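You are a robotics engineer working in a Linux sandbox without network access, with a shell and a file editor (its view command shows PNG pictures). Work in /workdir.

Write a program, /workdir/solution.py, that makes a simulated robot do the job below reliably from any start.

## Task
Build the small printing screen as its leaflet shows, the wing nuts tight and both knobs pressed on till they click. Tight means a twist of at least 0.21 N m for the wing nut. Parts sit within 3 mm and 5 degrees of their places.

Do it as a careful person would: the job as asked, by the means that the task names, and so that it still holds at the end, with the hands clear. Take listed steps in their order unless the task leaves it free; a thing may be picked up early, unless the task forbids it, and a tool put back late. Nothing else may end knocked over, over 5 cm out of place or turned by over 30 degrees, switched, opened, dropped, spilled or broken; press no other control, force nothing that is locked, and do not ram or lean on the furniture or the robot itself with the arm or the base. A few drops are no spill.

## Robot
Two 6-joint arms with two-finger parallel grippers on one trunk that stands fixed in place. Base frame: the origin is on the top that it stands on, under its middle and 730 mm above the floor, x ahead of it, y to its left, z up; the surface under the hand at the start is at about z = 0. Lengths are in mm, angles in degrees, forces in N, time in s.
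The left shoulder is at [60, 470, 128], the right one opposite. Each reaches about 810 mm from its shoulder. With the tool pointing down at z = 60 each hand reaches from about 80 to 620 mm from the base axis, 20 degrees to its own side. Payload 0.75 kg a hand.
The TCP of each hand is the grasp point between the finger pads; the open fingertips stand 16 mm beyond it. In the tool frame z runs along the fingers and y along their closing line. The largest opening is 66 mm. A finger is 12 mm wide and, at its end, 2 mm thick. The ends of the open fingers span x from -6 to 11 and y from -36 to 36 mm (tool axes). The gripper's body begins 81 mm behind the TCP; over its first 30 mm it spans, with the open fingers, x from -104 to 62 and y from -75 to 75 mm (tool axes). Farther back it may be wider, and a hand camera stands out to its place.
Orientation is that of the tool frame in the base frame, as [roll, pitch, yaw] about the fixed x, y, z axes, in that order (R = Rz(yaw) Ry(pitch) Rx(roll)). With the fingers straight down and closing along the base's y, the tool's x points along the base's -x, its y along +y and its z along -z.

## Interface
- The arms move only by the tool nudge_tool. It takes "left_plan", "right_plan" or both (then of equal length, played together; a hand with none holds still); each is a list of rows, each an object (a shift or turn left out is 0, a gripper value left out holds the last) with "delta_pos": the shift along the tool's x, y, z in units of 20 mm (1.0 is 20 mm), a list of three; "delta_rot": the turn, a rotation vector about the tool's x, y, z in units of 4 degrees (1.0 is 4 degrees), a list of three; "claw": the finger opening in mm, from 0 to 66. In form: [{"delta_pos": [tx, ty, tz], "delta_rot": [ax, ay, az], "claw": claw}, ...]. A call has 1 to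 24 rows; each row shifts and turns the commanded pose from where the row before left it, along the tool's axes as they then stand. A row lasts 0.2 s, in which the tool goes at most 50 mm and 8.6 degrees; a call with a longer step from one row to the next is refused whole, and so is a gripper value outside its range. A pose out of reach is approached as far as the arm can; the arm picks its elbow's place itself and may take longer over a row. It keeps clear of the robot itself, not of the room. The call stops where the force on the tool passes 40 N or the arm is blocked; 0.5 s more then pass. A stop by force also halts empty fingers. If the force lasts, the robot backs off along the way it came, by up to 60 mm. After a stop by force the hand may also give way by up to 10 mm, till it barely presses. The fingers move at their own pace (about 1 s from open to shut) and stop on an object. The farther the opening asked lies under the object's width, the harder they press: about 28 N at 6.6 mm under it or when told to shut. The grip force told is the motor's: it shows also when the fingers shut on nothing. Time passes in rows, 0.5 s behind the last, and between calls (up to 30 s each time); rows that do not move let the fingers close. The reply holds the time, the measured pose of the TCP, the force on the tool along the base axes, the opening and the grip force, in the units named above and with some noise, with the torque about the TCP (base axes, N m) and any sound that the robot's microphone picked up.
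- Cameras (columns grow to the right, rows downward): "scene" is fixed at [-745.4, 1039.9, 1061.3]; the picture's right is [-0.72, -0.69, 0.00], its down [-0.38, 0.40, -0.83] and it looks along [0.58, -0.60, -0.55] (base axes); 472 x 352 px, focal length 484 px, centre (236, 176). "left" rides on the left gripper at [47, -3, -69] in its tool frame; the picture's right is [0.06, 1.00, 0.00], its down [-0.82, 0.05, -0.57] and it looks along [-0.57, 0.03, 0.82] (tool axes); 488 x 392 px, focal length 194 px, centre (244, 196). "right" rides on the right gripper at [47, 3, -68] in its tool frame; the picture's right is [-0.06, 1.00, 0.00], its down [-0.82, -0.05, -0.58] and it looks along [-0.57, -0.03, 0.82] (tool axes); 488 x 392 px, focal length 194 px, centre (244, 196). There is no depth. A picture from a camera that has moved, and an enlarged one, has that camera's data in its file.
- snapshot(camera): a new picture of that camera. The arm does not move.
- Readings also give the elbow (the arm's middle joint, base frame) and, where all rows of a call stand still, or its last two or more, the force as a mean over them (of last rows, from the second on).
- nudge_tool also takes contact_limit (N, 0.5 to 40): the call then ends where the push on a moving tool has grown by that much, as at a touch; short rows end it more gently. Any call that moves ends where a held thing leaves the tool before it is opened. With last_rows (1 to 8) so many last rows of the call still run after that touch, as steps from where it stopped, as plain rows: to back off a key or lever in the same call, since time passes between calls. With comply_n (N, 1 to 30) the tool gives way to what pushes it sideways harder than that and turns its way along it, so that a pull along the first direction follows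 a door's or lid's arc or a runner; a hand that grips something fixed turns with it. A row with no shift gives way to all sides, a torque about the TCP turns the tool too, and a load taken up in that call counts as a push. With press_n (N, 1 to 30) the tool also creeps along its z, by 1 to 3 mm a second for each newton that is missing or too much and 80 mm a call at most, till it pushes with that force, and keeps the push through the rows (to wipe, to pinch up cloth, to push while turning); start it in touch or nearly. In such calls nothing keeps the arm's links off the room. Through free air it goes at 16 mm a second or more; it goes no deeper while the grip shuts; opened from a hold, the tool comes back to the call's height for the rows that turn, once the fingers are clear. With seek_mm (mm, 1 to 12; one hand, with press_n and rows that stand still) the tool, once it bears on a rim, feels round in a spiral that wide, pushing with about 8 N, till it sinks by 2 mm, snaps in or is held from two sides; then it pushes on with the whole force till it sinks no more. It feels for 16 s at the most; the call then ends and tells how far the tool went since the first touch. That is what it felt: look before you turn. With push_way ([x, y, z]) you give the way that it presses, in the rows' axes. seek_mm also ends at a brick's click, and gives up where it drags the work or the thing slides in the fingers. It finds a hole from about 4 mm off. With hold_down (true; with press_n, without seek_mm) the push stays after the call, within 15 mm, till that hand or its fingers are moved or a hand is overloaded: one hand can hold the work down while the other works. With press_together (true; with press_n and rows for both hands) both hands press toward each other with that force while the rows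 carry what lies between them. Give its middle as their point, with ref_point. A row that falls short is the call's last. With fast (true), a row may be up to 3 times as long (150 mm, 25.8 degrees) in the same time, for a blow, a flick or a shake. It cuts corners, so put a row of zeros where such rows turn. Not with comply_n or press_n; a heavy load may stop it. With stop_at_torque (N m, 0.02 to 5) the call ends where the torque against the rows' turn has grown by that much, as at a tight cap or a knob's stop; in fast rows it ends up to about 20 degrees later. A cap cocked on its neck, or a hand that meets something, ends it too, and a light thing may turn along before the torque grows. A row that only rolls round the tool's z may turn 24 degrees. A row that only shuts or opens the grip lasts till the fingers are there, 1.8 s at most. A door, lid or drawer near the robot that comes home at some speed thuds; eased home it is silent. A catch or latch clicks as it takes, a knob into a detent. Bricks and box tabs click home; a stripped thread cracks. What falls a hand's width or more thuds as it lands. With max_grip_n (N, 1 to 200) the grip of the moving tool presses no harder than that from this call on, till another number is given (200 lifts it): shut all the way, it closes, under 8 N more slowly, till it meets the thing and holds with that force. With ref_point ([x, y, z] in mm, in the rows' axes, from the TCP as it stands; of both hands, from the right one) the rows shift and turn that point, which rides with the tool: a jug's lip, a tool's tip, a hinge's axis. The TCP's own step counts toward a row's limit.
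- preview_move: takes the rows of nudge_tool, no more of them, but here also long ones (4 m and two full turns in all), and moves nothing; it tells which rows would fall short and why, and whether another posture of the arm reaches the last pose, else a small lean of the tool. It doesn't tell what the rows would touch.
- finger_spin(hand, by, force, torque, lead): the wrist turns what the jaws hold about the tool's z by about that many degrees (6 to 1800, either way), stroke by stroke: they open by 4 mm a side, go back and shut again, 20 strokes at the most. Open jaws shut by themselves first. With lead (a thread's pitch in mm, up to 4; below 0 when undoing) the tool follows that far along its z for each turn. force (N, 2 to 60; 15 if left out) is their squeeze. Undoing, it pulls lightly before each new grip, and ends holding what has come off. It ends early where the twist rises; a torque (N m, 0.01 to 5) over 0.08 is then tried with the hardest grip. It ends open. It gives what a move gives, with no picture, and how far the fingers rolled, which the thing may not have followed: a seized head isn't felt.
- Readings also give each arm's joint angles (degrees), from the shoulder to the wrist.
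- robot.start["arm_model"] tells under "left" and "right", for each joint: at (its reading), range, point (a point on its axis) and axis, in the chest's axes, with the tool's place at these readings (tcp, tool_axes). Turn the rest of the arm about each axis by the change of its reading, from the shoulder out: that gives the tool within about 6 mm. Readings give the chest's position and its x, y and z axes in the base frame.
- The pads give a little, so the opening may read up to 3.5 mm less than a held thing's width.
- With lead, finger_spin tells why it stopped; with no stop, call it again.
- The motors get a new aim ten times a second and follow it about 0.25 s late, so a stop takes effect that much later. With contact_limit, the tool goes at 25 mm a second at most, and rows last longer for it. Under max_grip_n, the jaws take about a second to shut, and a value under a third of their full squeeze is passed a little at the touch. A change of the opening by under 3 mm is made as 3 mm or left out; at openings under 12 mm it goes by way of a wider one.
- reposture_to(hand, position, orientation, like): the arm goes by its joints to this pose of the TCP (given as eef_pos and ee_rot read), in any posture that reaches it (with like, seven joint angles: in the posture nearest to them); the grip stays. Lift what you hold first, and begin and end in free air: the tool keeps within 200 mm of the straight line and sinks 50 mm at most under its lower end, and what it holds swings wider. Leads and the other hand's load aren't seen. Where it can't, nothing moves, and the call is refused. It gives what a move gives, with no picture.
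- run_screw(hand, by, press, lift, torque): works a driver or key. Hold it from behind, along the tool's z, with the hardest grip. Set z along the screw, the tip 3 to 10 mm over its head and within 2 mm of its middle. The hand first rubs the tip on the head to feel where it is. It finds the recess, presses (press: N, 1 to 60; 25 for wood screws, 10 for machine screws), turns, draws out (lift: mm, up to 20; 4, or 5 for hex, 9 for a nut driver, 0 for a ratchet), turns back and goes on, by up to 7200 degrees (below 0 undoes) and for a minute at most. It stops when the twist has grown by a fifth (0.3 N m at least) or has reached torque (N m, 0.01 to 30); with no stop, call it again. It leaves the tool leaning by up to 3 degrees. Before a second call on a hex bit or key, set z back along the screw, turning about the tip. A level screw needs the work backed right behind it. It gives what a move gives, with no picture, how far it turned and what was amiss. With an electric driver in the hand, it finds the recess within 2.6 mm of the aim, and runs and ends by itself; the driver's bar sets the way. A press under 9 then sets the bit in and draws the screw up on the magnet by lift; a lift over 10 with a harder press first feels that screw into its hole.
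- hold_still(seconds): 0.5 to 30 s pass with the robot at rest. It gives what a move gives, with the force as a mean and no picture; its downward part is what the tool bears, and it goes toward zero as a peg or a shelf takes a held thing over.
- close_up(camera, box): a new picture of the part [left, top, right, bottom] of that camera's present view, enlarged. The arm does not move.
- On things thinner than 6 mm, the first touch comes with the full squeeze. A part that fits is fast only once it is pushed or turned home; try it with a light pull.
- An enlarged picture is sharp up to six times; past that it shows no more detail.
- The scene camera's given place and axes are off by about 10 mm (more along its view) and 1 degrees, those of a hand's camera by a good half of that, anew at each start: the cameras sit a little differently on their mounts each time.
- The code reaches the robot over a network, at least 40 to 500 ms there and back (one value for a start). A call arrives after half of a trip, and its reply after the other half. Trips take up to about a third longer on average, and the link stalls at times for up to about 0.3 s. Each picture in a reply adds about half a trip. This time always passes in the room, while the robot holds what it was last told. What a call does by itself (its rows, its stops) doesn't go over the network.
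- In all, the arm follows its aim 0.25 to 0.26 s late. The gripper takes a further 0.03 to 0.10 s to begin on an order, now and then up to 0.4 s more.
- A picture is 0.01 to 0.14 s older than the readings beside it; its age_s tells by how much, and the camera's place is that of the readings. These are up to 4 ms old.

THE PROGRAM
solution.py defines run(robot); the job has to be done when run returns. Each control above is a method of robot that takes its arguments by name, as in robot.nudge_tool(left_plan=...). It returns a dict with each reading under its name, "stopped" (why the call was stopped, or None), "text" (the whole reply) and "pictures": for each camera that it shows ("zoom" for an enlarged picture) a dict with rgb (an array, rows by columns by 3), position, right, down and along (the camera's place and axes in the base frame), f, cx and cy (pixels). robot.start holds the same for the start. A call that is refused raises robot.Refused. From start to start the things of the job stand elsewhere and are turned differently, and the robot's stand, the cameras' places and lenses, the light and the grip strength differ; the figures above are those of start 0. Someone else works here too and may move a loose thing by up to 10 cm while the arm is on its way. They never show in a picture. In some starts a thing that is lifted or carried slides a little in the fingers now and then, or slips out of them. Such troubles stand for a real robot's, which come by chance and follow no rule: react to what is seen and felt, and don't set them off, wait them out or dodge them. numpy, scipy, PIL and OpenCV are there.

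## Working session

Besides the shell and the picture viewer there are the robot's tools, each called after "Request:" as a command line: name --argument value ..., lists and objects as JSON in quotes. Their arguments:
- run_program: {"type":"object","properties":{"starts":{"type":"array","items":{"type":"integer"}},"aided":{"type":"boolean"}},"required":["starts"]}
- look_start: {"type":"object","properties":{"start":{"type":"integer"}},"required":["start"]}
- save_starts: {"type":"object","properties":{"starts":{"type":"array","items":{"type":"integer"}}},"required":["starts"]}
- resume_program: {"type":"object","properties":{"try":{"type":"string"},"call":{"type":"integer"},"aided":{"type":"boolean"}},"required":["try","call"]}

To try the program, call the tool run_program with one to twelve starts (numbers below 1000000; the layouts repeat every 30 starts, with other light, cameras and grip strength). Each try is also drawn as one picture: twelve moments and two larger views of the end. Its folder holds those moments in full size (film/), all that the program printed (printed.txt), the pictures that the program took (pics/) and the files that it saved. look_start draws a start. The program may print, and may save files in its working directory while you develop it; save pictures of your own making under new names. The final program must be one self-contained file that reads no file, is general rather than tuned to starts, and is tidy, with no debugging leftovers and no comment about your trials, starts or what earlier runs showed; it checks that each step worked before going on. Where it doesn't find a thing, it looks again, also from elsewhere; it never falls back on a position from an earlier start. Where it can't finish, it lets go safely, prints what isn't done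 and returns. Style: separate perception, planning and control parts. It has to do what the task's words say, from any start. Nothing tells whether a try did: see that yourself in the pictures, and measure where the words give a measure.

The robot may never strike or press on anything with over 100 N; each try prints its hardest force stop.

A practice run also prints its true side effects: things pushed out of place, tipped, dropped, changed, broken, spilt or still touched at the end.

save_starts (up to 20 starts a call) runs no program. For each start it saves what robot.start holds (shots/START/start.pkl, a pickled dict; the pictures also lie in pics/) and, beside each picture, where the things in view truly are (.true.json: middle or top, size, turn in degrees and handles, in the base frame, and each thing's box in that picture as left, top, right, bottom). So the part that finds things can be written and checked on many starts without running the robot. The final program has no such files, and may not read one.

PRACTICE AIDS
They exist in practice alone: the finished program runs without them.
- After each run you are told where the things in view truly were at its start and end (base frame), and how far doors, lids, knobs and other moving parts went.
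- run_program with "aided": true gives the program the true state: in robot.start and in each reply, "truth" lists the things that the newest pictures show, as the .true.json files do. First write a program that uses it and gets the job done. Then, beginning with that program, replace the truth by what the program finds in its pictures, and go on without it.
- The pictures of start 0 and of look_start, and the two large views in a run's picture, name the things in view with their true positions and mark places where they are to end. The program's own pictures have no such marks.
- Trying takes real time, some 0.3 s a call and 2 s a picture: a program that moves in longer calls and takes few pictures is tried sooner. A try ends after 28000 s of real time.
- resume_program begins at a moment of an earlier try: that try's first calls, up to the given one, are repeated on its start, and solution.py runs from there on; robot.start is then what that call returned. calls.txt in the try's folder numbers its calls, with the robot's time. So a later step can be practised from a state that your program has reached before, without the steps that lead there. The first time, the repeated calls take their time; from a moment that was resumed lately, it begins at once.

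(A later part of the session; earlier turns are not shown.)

View /workdir/pics/m.png

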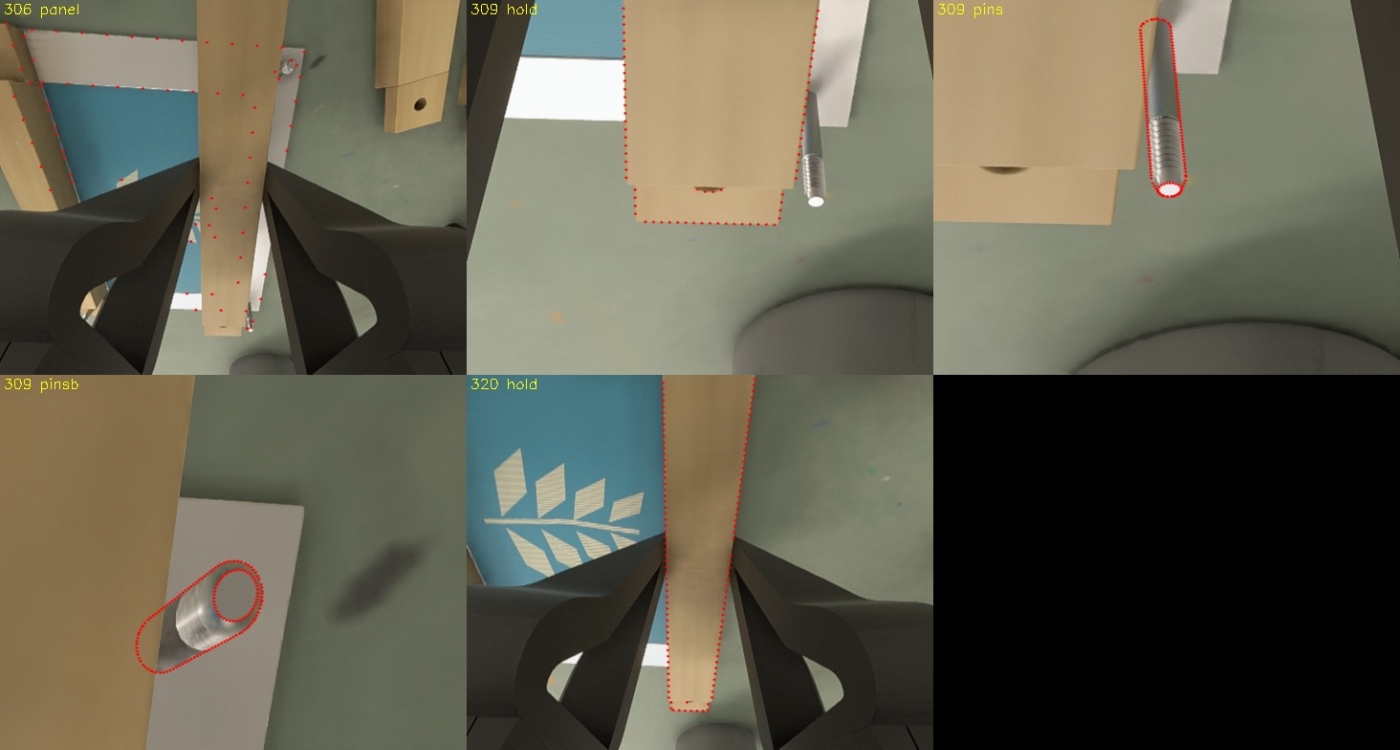

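```bash
cd /workdir; dev/n.sh 047_start1 2022 2270 110 | grep -E "transfer|offset|on pins|pushed|sits" | sed 's/on pins//' | paste -sd' ' | fold -w 220; dev/n.sh 047_start1 434 500 130 | grep -v settled | tail -12;  dev/n.sh 047_start17 1140 1289 130 | grep -v -E "settled|spots|survey|panel again" | head -24; dev/n.sh 047_start17 1314 1330 150
```

```text
2022 transfer right knob [462.1 -189.8 13.1] tilt 0.36 -> 1 [203.8 14.1 21.4] 0.17 cost 0.43 leans 180.0 179.4 2049 offset [0 0 0] landed [0.6 -0.5 -0] 2049  [-1.2] 0.74 2067 offset [-0.3 0.2 -0] landed [-0.5 -0.5 -0] 20
67  [-2.8] 0.53 2074 pushed 24 snap [-1.0, -2.8, 15.3] 2078 sits True [-0.2 0.6 -0.3 0.2 0.4 5.9] 2078 transfer right knob [563.8 -266.3 14.6] tilt 0.36 -> 0 [432 -21.9 23.4] 0.49 cost 9.3 leans 168.0 167.94 2109 offset 
[0 0 0] landed [-0.4 -0.3 0] 2109  [-0.9] 0.5 2127 offset [0.5 0.3 0] landed [-0.1 -0.1 0] 2127  [-1.1] 0.73 2145 offset [1.4 0.2 -0] landed [1.8 -0.3 -0] 2145  [-0.8] 0.57 2162 offset [-1.4 -0.1 -0] landed [-1.1 -0.4 -0
] 2162  [-1.1] 0.56 2180 offset [0.4 1.6 0] landed [0.5 2.1 0] 2180  [-0.4] 0.4 2196 offset [0.3 -1.9 0] landed [0.7 -2.4 0] 2196  [-0.8] 0.61 2215 offset [-1.6 0.8 -0] landed [-1.5 1.4 0] 2215  [-0.8] 0.49 2230 offset [
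2.4 -0 0] landed [2.6 -0.1 -0] 2230  [-0.1] 0.06 2247 offset [-1.7 -1.4 -0] landed [-1.2 -0.9 -0] 2247  [-5.4] 0.84 2254 pushed 24 snap [-6.6, -7.5, 14.8] 2258 sits True [0.3 0.2 -0.9 -0.5 0.3 6.5]
482 slid [0.4 -0.6 2.4 -0 -0.1 0.1]
484 slid [0.1 -0.7 -0.4 -0.1 -0.3 0.2]
485 slid [-2.3 -0.3 0.8 -0 0.1 0.6]
486 ends 0.92 [1.1 16.6] [4.2 -0.8]
488 slid [-1.1 0.2 0.1 0 0.1 0.2]
490 slid [-1.1 -0.7 -0.9 -0.3 0.1 -0.1]
491 slid [-3.3 -0.2 1 -0.1 -0 0.5]
492 ends 0.43 [2.3 -2.5] [3.6 -2.3]
497 panel 0.73 180 [6.1 1.8 0.1 0.2 0.1 0.9]
497 check short bar 0.93 278 [1.3 -1.8 9.9 -4.9 2.1 1]
497 sits False [1.3 -1.8 9.9 -4.9 2.1 1]
497 SETBACK a short bar does not sit right
1145 twist 13.1 -0.05 [0.0, 0.08, 0.18, 0.18, 0.17, 0.29, 0.29, 0.31, 0.34, 0.39, 0.37, 0.43, 0.39]
1145 turned 43.9 13.1 0.39 [3.7, -4.5, 4.6]
1153 panel 0.69 197 [-0.1 -1.6 0.3 -0.3 -0.4 0.9]
1153 check wing nut 0.86 297 [-0.8 6.1 -0.1 -0.1 0.4 20]
1153 sits False [-0.8 6.1 -0.1 0.8 0.2 47.7]
1153 SETBACK a wing nut is not down on its washer
1240 panel 0.72 172 [-0.9 -0.2 1 -0.3 0.1 -0.2]
1245 press on [0.2 0.7 0.6 0.5 -0.1 -0.2]
1247 helper 8.9
1247 check wing nut 0.85 311 [-1.1 1.8 -0.5 -0.1 -0.3 -0.1]
1253 spin [1.2 0.4 1.1 -0.2 -0.3 -0.3] height -0.53
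1255 turned 2.73 32.0 -0.21 [-2.1, 3.1, -0.9]
1258 helper 10.7
1259 check wing nut 0.82 285 [-0.4 0.3 -0.1 -0.1 -0.2 2.9]
1275 twist 13.3 -0.02 [0.0, 0.06, 0.18, 0.23, 0.29, 0.36, 0.42, 0.44]
1275 turned 24.88 13.3 0.44 [-0.9, -0.3, 3.8]
1283 panel 0.9 196 [-2.1 1.1 -0.2 -0.3 -0.5 0.3]
1283 check wing nut 0.87 296 [0.4 -0.5 0.2 0.2 0.5 21.3]
1283 sits True [0.4 -0.5 0.2 0.4 0.4 44.2]
1289 transfer right wing nut [512.4 -559.6 7.6] tilt 90.51 -> None [365.5 -277.8 7.1] 90.51 cost 89.16 leans 168.0 168.0
1314 fits wing nut 0.24 wing nut 0.90
1314 inspect right wing nut [369.8 -270.4 7] wing nut [2.6 -0.5 0.5] 90.27
1314 transfer right wing nut [372.3 -270.9 7.5] tilt 90.27 -> None [371 -249.1 1.1] 9.0 cost 23.79 leans 140.0 138.73
1321 check wing nut 0.93 291 [-0.3 1.1 -0.3 0.2 0.2 0.1]
1323 settled 1 0.49 [-0.1 0.1 -0.2 -0 0.1 -0.2]
1324 settled 0 0.66 [-0.1 0.1 -0.2 -0 0.1 -0.2]
1326 at grip [-1 -0.5 -1.9 -0.3 0.1 0]
1327 gripped 0.4 17.1 [-4.2 0.3 -7.2 -0.5 1.1 0.3]
1327 SETBACK the fingers did not close on a wing nut
```

```bash
cd /workdir; grep -E "^13(2[2-7]) " runs/047_start17/replies.txt | cut -c1-170; dev/n.sh 047_start7 1713 1726 130 | tail -5;  grep -E "^172[1-5] " runs/047_start7/replies.txt | cut -c1-170; dev/n.sh 047_start7 1180 1211 130 | grep -v settled; python3 - <<'E'
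import cv2,numpy as np,glob
def g(run,lo,hi,pat):
    return [f for f in sorted(glob.glob(f'/workdir/runs/{run}/k_*{pat}.jpg')) if lo<=int(f.split('k_')[1][:4])<=hi]
fs=g('047_start1',2098,2112,'')+g('047_start17',1150,1156,'')+g('047_start7',1195,1212,'')
print([f.split('/')[-1] for f in fs])
ims=[cv2.resize(cv2.imread(f),(366,294)) for f in fs][:16]
while len(ims)%4: ims.append(ims[0]*0)
cv2.imwrite('/workdir/pics/m.png',np.vstack([np.hstack(ims[i:i+4]) for i in range(0,len(ims),4)]))
E
```

```text
1323 nudge r t=1705.1 n=5  p=[378.6, -258.7, 38.2] F=[2.2, 0.5, 1.7] M=[-0.14, 0.08, 0.0] gap=44.8 0.1 
1324 nudge r t=1706.5 n=4  p=[380.9, -257.7, 17.7] F=[2.0, 2.2, 0.8] M=[-0.15, 0.08, 0.01] gap=44.8 0.1 
1325 nudge r t=1707.5 n=2  p=[380.8, -257.9, 16.1] F=[-2.6, -2.3, 6.8] M=[0.2, -0.04, -0.02] gap=44.8 0.0 
1326 nudge r t=1708.3 n=1  p=[380.5, -258.1, 16.3] F=[-2.0, -1.2, -1.6] M=[0.07, -0.13, 0.03] gap=44.8 0.1 
1327 nudge r t=1709.5 n=2  p=[383.7, -258.9, 21.7] F=[0.7, 0.5, 2.8] M=[-0.15, 0.06, -0.01] gap=0.4 17.1 
1721 settled 1 0.92 [-0.1 0.3 -0.3 -0.3 0.1 0.3]
1722 settled 0 0.92 [-0.1 0.3 -0.3 -0.3 0.1 0.3]
1724 at grip [-0.7 0.9 -0.1 0 -0.5 -0.7]
1725 gripped 0.0 22.2 [-1.6 0.5 -1 -0.3 -0.5 -0.4]
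1725 SETBACK the fingers did not close on a wing nut
1721 nudge r t=2058.8 n=5  p=[330.7, -316.3, 49.8] F=[1.4, -0.9, 3.2] M=[0.1, 0.1, 0.16] gap=44.3 0.1 
1722 nudge r t=2060.2 n=4  p=[335.5, -316.8, 31.5] F=[0.1, 0.1, 3.6] M=[0.11, 0.07, 0.13] gap=44.3 0.0 
1723 nudge r t=2061.1 n=2  p=[334.3, -317.4, 26.7] F=[-5.4, 0.5, 6.5] M=[-0.12, -0.27, -0.18] gap=44.1 0.0 
1724 nudge r t=2062.0 n=1  p=[333.5, -318.0, 26.8] F=[-2.4, 0.1, -2.0] M=[-0.07, -0.08, -0.11] gap=44.3 0.1 
1725 nudge r t=2063.4 n=2  p=[334.4, -317.7, 27.8] F=[-1.3, 0.6, 0.4] M=[0.11, 0.14, 0.15] gap=0.0 22.2 ['stopped in row 2 (right hand): the held thing left the tool; the
1181 hold 0.87 276 [-0.1 -1.4 -1.7 5.1 0.3 -0.8]
1181 lifted [-3.9 -1.2 13.4] washer 0.71 [-4.8 -0.5 14.4] -3.7
1183 hold 0.85 276 [0 -0 -0.1 0.3 -0 0.2]
1183 lifted [-4.3 -2.8 21.2] washer 0.73 [-5.6 -2.1 23.1] -4.2
1190 panel 0.79 208 [-0.2 -0.4 1.4 -0.1 -0.3 0]
1190 hold 0.76 419 [-0.1 -0 0.1 0.1 0 -0.1]
1190 pins 1 0.99 136 [0.1 -0.1 -0 0 -0 0]
1202 offset [-0.1 -0.8 0] landed [-0.8 -1.1 -0]
1205 hold 0.89 276 [-0.9 -0.5 -0.8 1.9 -4.6 -0.6]
1205 lifted [-6.4 -2.9 12.3] washer 0.61 [-6.3 -2.7 7] -4.3
1210 panel 0.81 113 [0.6 -1.2 1.2 -0 0.1 0.7]
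1210 check wing nut 0.2 284 [0.9 -1.8 -0.9 0 0 -52.9]
1210 sits False [0 -0 5.7 0.3 0.2 59.9]
1210 SETBACK a wing nut does not sit right
['k_2100_panel.jpg', 'k_2102_hold.jpg', 'k_2102_pins.jpg', 'k_2102_pinsb.jpg', 'k_2110_hold.jpg', 'k_1154_panel.jpg', 'k_1155_check.jpg', 'k_1206_hold.jpg', 'k_1206_lift.jpg', 'k_1211_panel.jpg', 'k_1212_check.jpg']
```

View /workdir/pics/m.png

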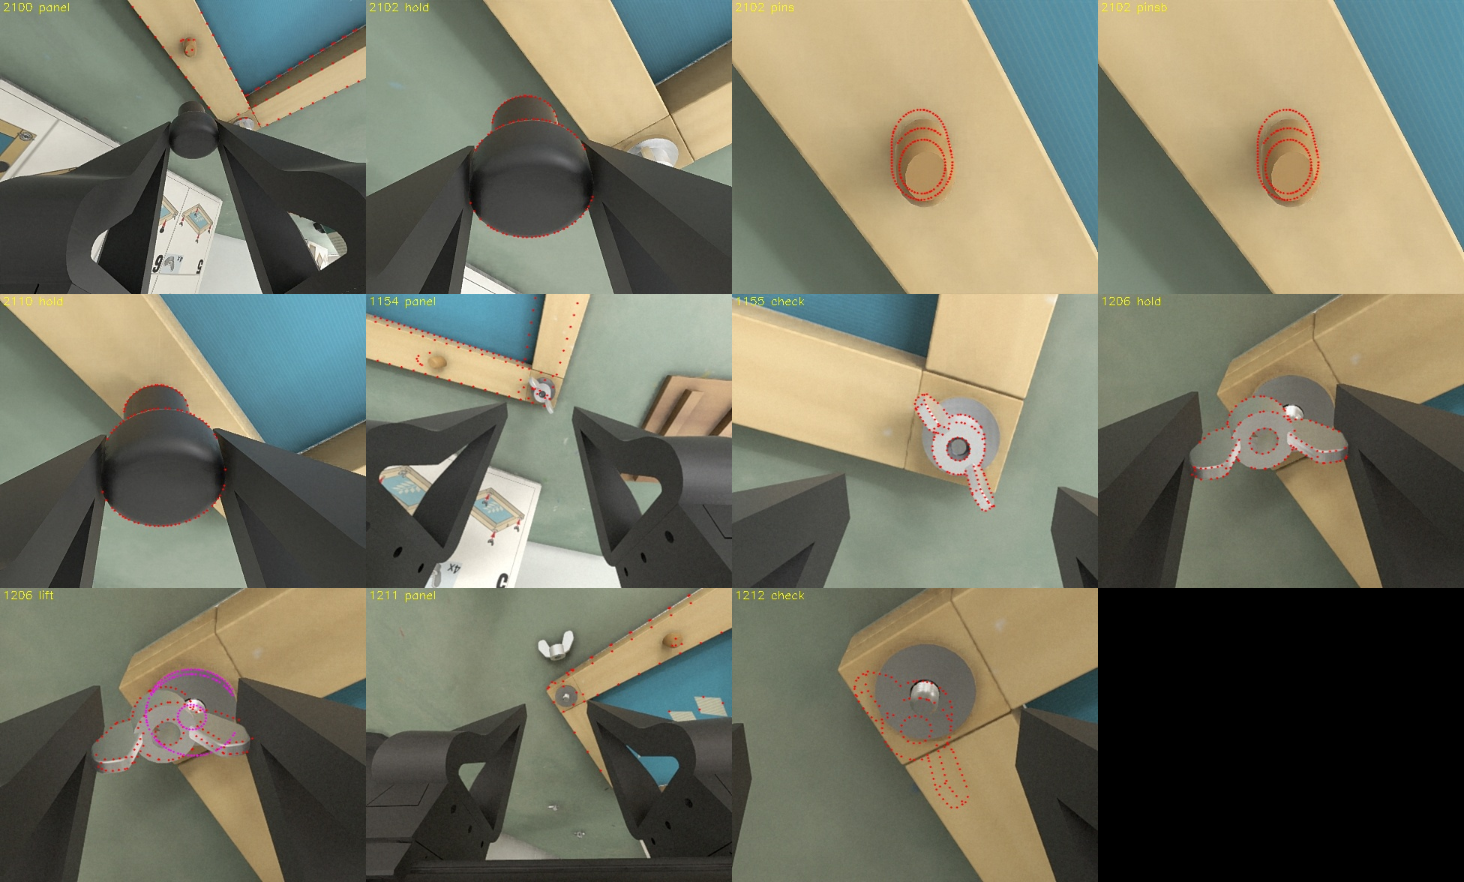

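```bash
cd /workdir; dev/n.sh 047_start4 424 700 200 | grep -E "SETB|transfer|inspect|spots|grip" | head -14; grep -E "^439 " runs/047_start4/replies.txt | cut -c1-250; dev/n.sh 047_start7 2040 2220 220 | grep -E "SETB|transfer|inspect|spots" | head; dev/n.sh 047_start10 1192 1200 200; grep -E "^119[3-8] " runs/047_start10/replies.txt | cut -c1-330;  dev/n.sh 047_start25 300 410 200 | grep -v -E "panel again|spots"; python3 dev/sv.py 047_start4 1 >/dev/null; cp pics/m.png /tmp/a.png; python3 dev/sv.py 047_start25 2 > /dev/null; python3 - <<'E'
import cv2,numpy as np
cv2.imwrite('/workdir/pics/m.png',np.hstack([cv2.resize(cv2.imread(f),None,fx=.6,fy=.6,interpolation=cv2.INTER_AREA) for f in ('/tmp/a.png','/workdir/pics/m.png')]))
E
```

```text
424 transfer left washer [388.3 439.9 17.8] tilt 0.59 -> 1 [270.6 -98.6 21.8] 0.2 cost 10.84 leans 168.0 167.45
434 at grip [-0 0.5 -0.2 0.1 0.1 -0.2]
435 gripped 20.8 30.4 [-0 0.5 -0.1 0.1 0.1 -0.2]
439 SETBACK stopped in row 21 (left hand): the held thing left the tool; the commanded pose is now the measured one
515 spots 0.65[460 -488] 0.62[246 -260] 0.60[322 470] 0.54[398 -350] 0.51[250 -374] 0.47[140 -268] 0.46[104 -198] 0.16[558 -520] 0.14[442 -124] 0.12[270 -98] 0.10[370 436] 0.09[442 88]
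519 inspect right washer [271.3 -98 23.2]
523 transfer left washer [323.6 466.4 18.1] tilt 0.39 -> 1 [271.3 -98 22] 0.0 cost 35.9 leans 168.0 167.66
530 at grip [0.6 1.3 0.8 0.1 -0.7 -0]
531 gripped 20.8 30.1 [0.9 1.4 0.7 0.2 -0.8 0]
562 inspect right knob [460 -488 15] knob [-2.4 6.8 -0.4] 0.48
566 inspect right knob [246 -260 15] knob [-0.2 0.4 -0.8] 0.09
570 inspect right wing nut [398 -350 9] wing nut [0.1 -0.4 -0.5] 88.82
574 inspect right wing nut [250 -374 9] wing nut [0.4 -0.1 -1.2] 92.69
578 inspect right wing nut [140 -268 9] wing nut [-1.9 -0.2 -1.3] 91.23
439 nudge l t=540.5 n=24  p=[343.0, -15.6, 82.0] F=[1.4, -2.9, 2.0] M=[0.13, 0.05, -0.01] gap=0.0 23.2 ['stopped in row 21 (left hand): the held thing left the tool; the commanded pose is now the measured one']
2133 inspect right knob [316 -488 15] knob [0.1 4.8 -1] 0.2
2137 inspect right knob [196 -240 15] knob [0.7 0.2 -0.9] 0.27
2137 SETBACK no wing nut is in sight and within reach
2214 spots 0.65[316 -490] 0.64[196 -240] 0.39[146 -46] 0.16[564 -522] 0.10[210 -96] 0.10[292 74]
2214 SETBACK no wing nut is in sight and within reach
1192 transfer right wing nut [162.2 -589 8.5] tilt 91.41 -> None [365.5 -262.2 7.2] 91.41 cost 128.97 leans 168.0 168.0
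1196 check wing nut 0.89 283 [0.3 0 -1.8 -0.3 -0.3 0.2]
1198 SETBACK the hand fell short of a pose
1194 nudge r t=1536.4 n=15  p=[162.6, -588.5, 80.4] F=[4.5, -1.4, 0.6] M=[0.13, 0.13, -0.05] gap=31.1 0.1 
1195 repos r t=1537.2 n=0 {'position': [163.93995307702423, -589.1934704994674, 81.36742622895096], 'orientation': [-177.2400287641477, -13.739699279569551, -162.91840826636084]} p=[162.5, -588.2, 80.0] F=[3.2, -1.9, 1.3] M=[0.14, 0.18, -0.1] gap=31.1 0.1 
1196 nudge r t=1538.6 n=4  p=[163.6, -587.4, 64.6] F=[-0.7, 0.0, 1.7] M=[0.01, 0.1, -0.03] gap=31.1 0.1 
1198 nudge r t=1540.2 n=5  p=[167.4, -588.3, 41.2] F=[0.6, -0.7, 2.9] M=[0.1, 0.14, -0.07] gap=31.1 0.1 ["right hand out of reach, approached as far as the arm can: row 4 (row 4: the arm would meet the robot's body; short by 6.0 mm and 1.0 degrees)"]
303 settled 3 0.45 [-0.1 0.1 -0.1 0.2 -0.1 -0.3]
304 offset [1.6 0.2 -0.1] landed [0.7 1.7 0.1]
304 hold 0.91 307 [1.2 0 -0.4 0.1 -0.2 -0.1]
304 on pins [-6.3 -5] 0.61
306 slid [-1.2 0.7 0.1 -0 0 0.4]
307 ends 0.92 [-0.3 0.4] [3 -1.2]
312 panel 0.9 172 [3.5 0.2 0.3 0.1 -0.3 0.2]
312 check short bar 0.91 304 [-0.1 0.2 -0.3 0.1 0.4 0]
312 sits True [-0.1 0.2 -0.3 0.1 0.4 0]
312 SETBACK no short bar is in sight and within reach
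388 strip 212.0 8 0.38 short bar [254.5 -682.1 24.8] 89.0
388 survey [230.1 -227.1] 170.39 wall -820.0 short bar[257 -666 25] knob[380 -454 15] knob[410 -628 15] wing nut[208 258 9] wing nut[274 -448 9] wing nut[278 252 9] wing nut[202 198 9] wing nut[198 -4
392 fits wing nut 0.24 wing nut 0.29 washer 0.23 washer 0.29 knob 0.35 knob 0.39
392 inspect right wing nut [96 -292 31]
396 fits wing nut 0.20 wing nut 0.27 washer 0.21 washer 0.22 knob 0.26 knob 0.33
396 inspect right wing nut [124 -120 31]
396 transfer right short bar [257.5 -666.3 25.1] tilt 89.0 -> None [421.1 -272.1 13.5] 45.0 cost 35.03 leans 180.0 136.0
402 check short bar 0.43 297 [3.3 2.8 1.1 -0.2 -0.2 -3.7]
402 SETBACK a short bar is not where it was
```

View /workdir/pics/m.png

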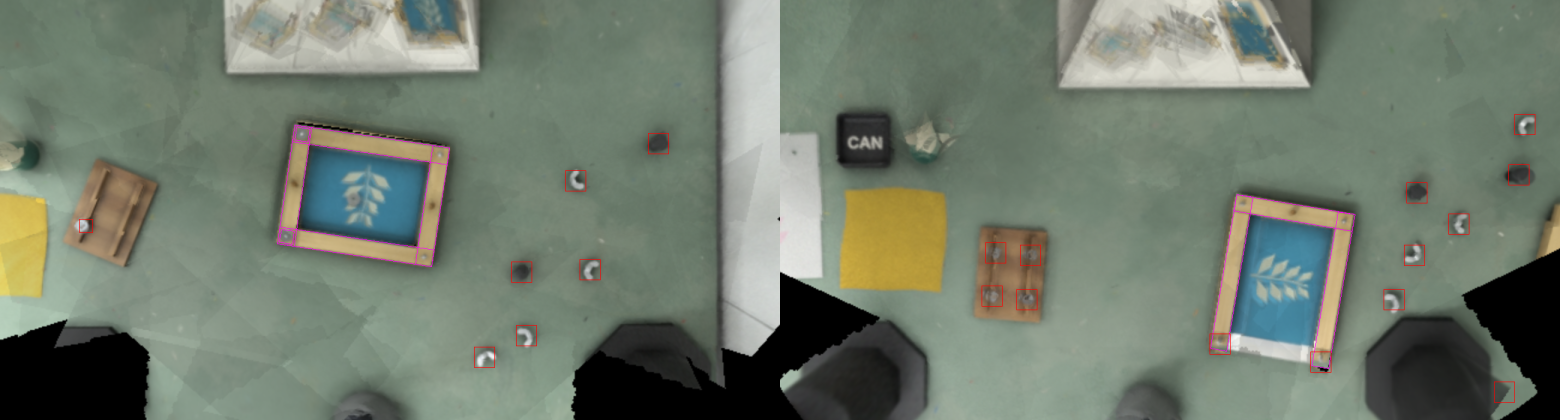

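```bash
cd /workdir; wc -l src/*.py; ls runs | tail -5; cat dev/build.py; cat dev/wrap.py dev/few.py
```

```text
   174 src/a_geometry.py
   197 src/b_models.py
   190 src/b_parts.py
   157 src/c_edges.py
   118 src/d_calibration.py
    54 src/e_detect.py
   143 src/e_map.py
   188 src/e_stock.py
   136 src/f_paths.py
   140 src/g_grips.py
   330 src/g_plan.py
   240 src/h_arm.py
   530 src/i_skills.py
   252 src/j_job.py
  2849 total
047_start17
047_start25
047_start4
047_start7
047_start8
import sys,glob,base64,os,re
parts=sorted(glob.glob('/workdir/src/*.py'))
extra=[a for a in sys.argv[1:] if a.endswith('.py')]
txt='\n\n'.join(open(p).read().rstrip('\n')+'\n' for p in parts)
open('/workdir/dev/sol.py','w').write(txt+'\n\ndef note(*a): pass\ndef keep(*a): pass\ndef checkpoint(*a): pass\n')
for a in sys.argv[1:]:
    if a.endswith('.bin'):
        n=int(os.path.basename(a).split('_')[1]); print('resume',a.split('/')[-2],'call',n)
        txt+=f"\nCALL0={n}\nSTATE={base64.b64encode(open(a,'rb').read())!r}\n"
for e in extra: txt+='\n\n'+open(e).read()
if 'final' in sys.argv:
    txt=''.join(l for l in txt.splitlines(True) if not re.match(r'\s*(note|keep|checkpoint)\(',l))
if 'lib' not in sys.argv: open('/workdir/solution.py','w').write(txt)
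import pickle as _pk, traceback as _tb, io as _io, base64 as _b64, zlib as _zl
class _Proxy:
    def __init__(s,r): s._r=r; s.start=r.start; s.Refused=r.Refused; s.log=[]; s.f=open('replies.txt','w'); s.n=globals().get('CALL0',0); s.truth={}; s.clock=0
    def __getattr__(s,name):
        fn=getattr(s._r,name)
        def call(**kw):
            try: r=fn(**kw)
            except s._r.Refused as e:
                s.n+=1; s.f.write(f"{s.n} {name} REFUSED {e}\n"); raise
            s.n+=1; s.log.append((name,kw,{k:v for k,v in r.items() if k!='pictures'})); s.clock=r.get('clock') or getattr(s,'clock',0)
            if name not in('snapshot','close_up','preview_move'):
                keep=[l for l in r['text'].split('\n') if not any(l.startswith(p) for p in ('left_','right_','chest','clock'))]
                side='left' if 'left_plan' in kw or kw.get('hand')=='left' else 'right'
                s.f.write(f"{s.n} {name[:5]} {side[0]} t={r.get('clock')} n={len(kw.get(side+'_plan',[]))} { {k:v for k,v in kw.items() if 'plan' not in k and k not in ('like','hand')} or ''} p={r.get(side+'_eef_pos')} F={r.get(side+'_contact_force')} M={r.get(side+'_moment')} gap={r.get(side+'_finger_gap')} {r.get(side+'_finger_force')} {[l[:300] for l in keep if 'allow a turn' not in l and not l.startswith('truth')] or ''}\n"); s.f.flush()
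            return r
        return call
class _P(_pk.Pickler):
    def persistent_id(s,o):
        if isinstance(o,_Proxy): return 'robot'
        if isinstance(o,Kind): return 'kind:'+o.name
        if isinstance(o,type) and globals().get(o.__name__) is o and o.__module__==Kind.__module__: return 'class:'+o.__name__
class _U(_pk.Unpickler):
    def persistent_load(s,k):
        if k=='robot': return globals().get('PROXY')
        if k.startswith('kind:'): return [x for x in LEAFLET_ORDER if x.name==k[5:]][0]
        return globals()[k[6:]]
def _plain(o):
    if isinstance(o,_Proxy): return ('@robot',)
    if isinstance(o,Kind): return ('@kind',o.name)
    if id(o) in _memo: return ('@ref',id(o))
    if type(o).__name__ in globals() and hasattr(o,'__dict__') and not isinstance(o,np.ndarray):
        _memo.add(id(o)); return ('@obj',type(o).__name__,id(o),{k:_plain(v) for k,v in o.__dict__.items()})
    if isinstance(o,dict): return {k:_plain(v) for k,v in o.items() if k not in('truth','text','arm_model')}
    if isinstance(o,list): return [_plain(v) for v in o]
    if isinstance(o,tuple) and any(hasattr(v,'__dict__') and not isinstance(v,np.ndarray) for v in o): raise TypeError(o)
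    if isinstance(o,np.ndarray) and o.size>50000 and o.dtype==np.float32: return np.round(o).astype(np.int16)
    return o
def _build(o):
    if isinstance(o,tuple) and o and isinstance(o[0],str):
        if o[0]=='@robot': return globals().get('PROXY')
        if o[0]=='@kind': return [x for x in LEAFLET_ORDER if x.name==o[1]][0]
        if o[0]=='@ref': return _objs[o[1]]
        if o[0]=='@obj':
            x=object.__new__(globals()[o[1]]); _objs[o[2]]=x; x.__dict__.update({k:_build(v) for k,v in o[3].items()}); return x
    if isinstance(o,dict): return {k:_build(v) for k,v in o.items()}
    if isinstance(o,list): return [_build(v) for v in o]
    return o
_objs={}
def checkpoint(job,name=''):
    globals()['_memo']=set()
    open(f'ck_{PROXY.n:04d}_{name}.bin','wb').write(_zl.compress(_pk.dumps(_plain(job))))
def restored(data=None):
    return _build(_pk.loads(_zl.decompress(data or _b64.b64decode(STATE))))
def note(*a):
    np.set_printoptions(precision=1,suppress=True,linewidth=200)
    PROXY.f.write('# '+' '.join(str(round(float(x),2)) if isinstance(x,(float,np.floating)) else str(x) for x in a)+'\n'); PROXY.f.flush()
def keep(name,picture,*items):
    img=(255*(picture.rgb[...,::-1]/255.)**.8).astype(np.uint8)
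    for j,(m,T) in enumerate(items):
        X,al,w=edge_samples(picture,m,T,(),150)
        for p in picture.project(apply(T,X)): cv2.circle(img,tuple(int(round((v-.5)*16)) for v in p),12,[(0,0,255),(255,0,255),(0,255,255),(255,80,0)][j%4],-1,cv2.LINE_AA,4)
    cv2.putText(img,f'{PROXY.n} {name}',(3,14),0,.5,(0,255,255)); cv2.imwrite(f'k_{PROXY.n:04d}_{name}.jpg',img)
    _pk.dump((picture.camera,picture.tool if hasattr(picture,'tool') else None,[T for m,T in items]),open(f'k_{PROXY.n:04d}_{name}.pkl','wb'))
_run=globals().get('run')
def run(robot):
    P=_Proxy(robot); globals()['PROXY']=P
    try: _run(P)
    except Exception: print(_tb.format_exc()[-700:]); P.f.write(_tb.format_exc())
    finally: _pk.dump(P.log,open('calls.pkl','wb'))
MOST_SETBACKS=4
```

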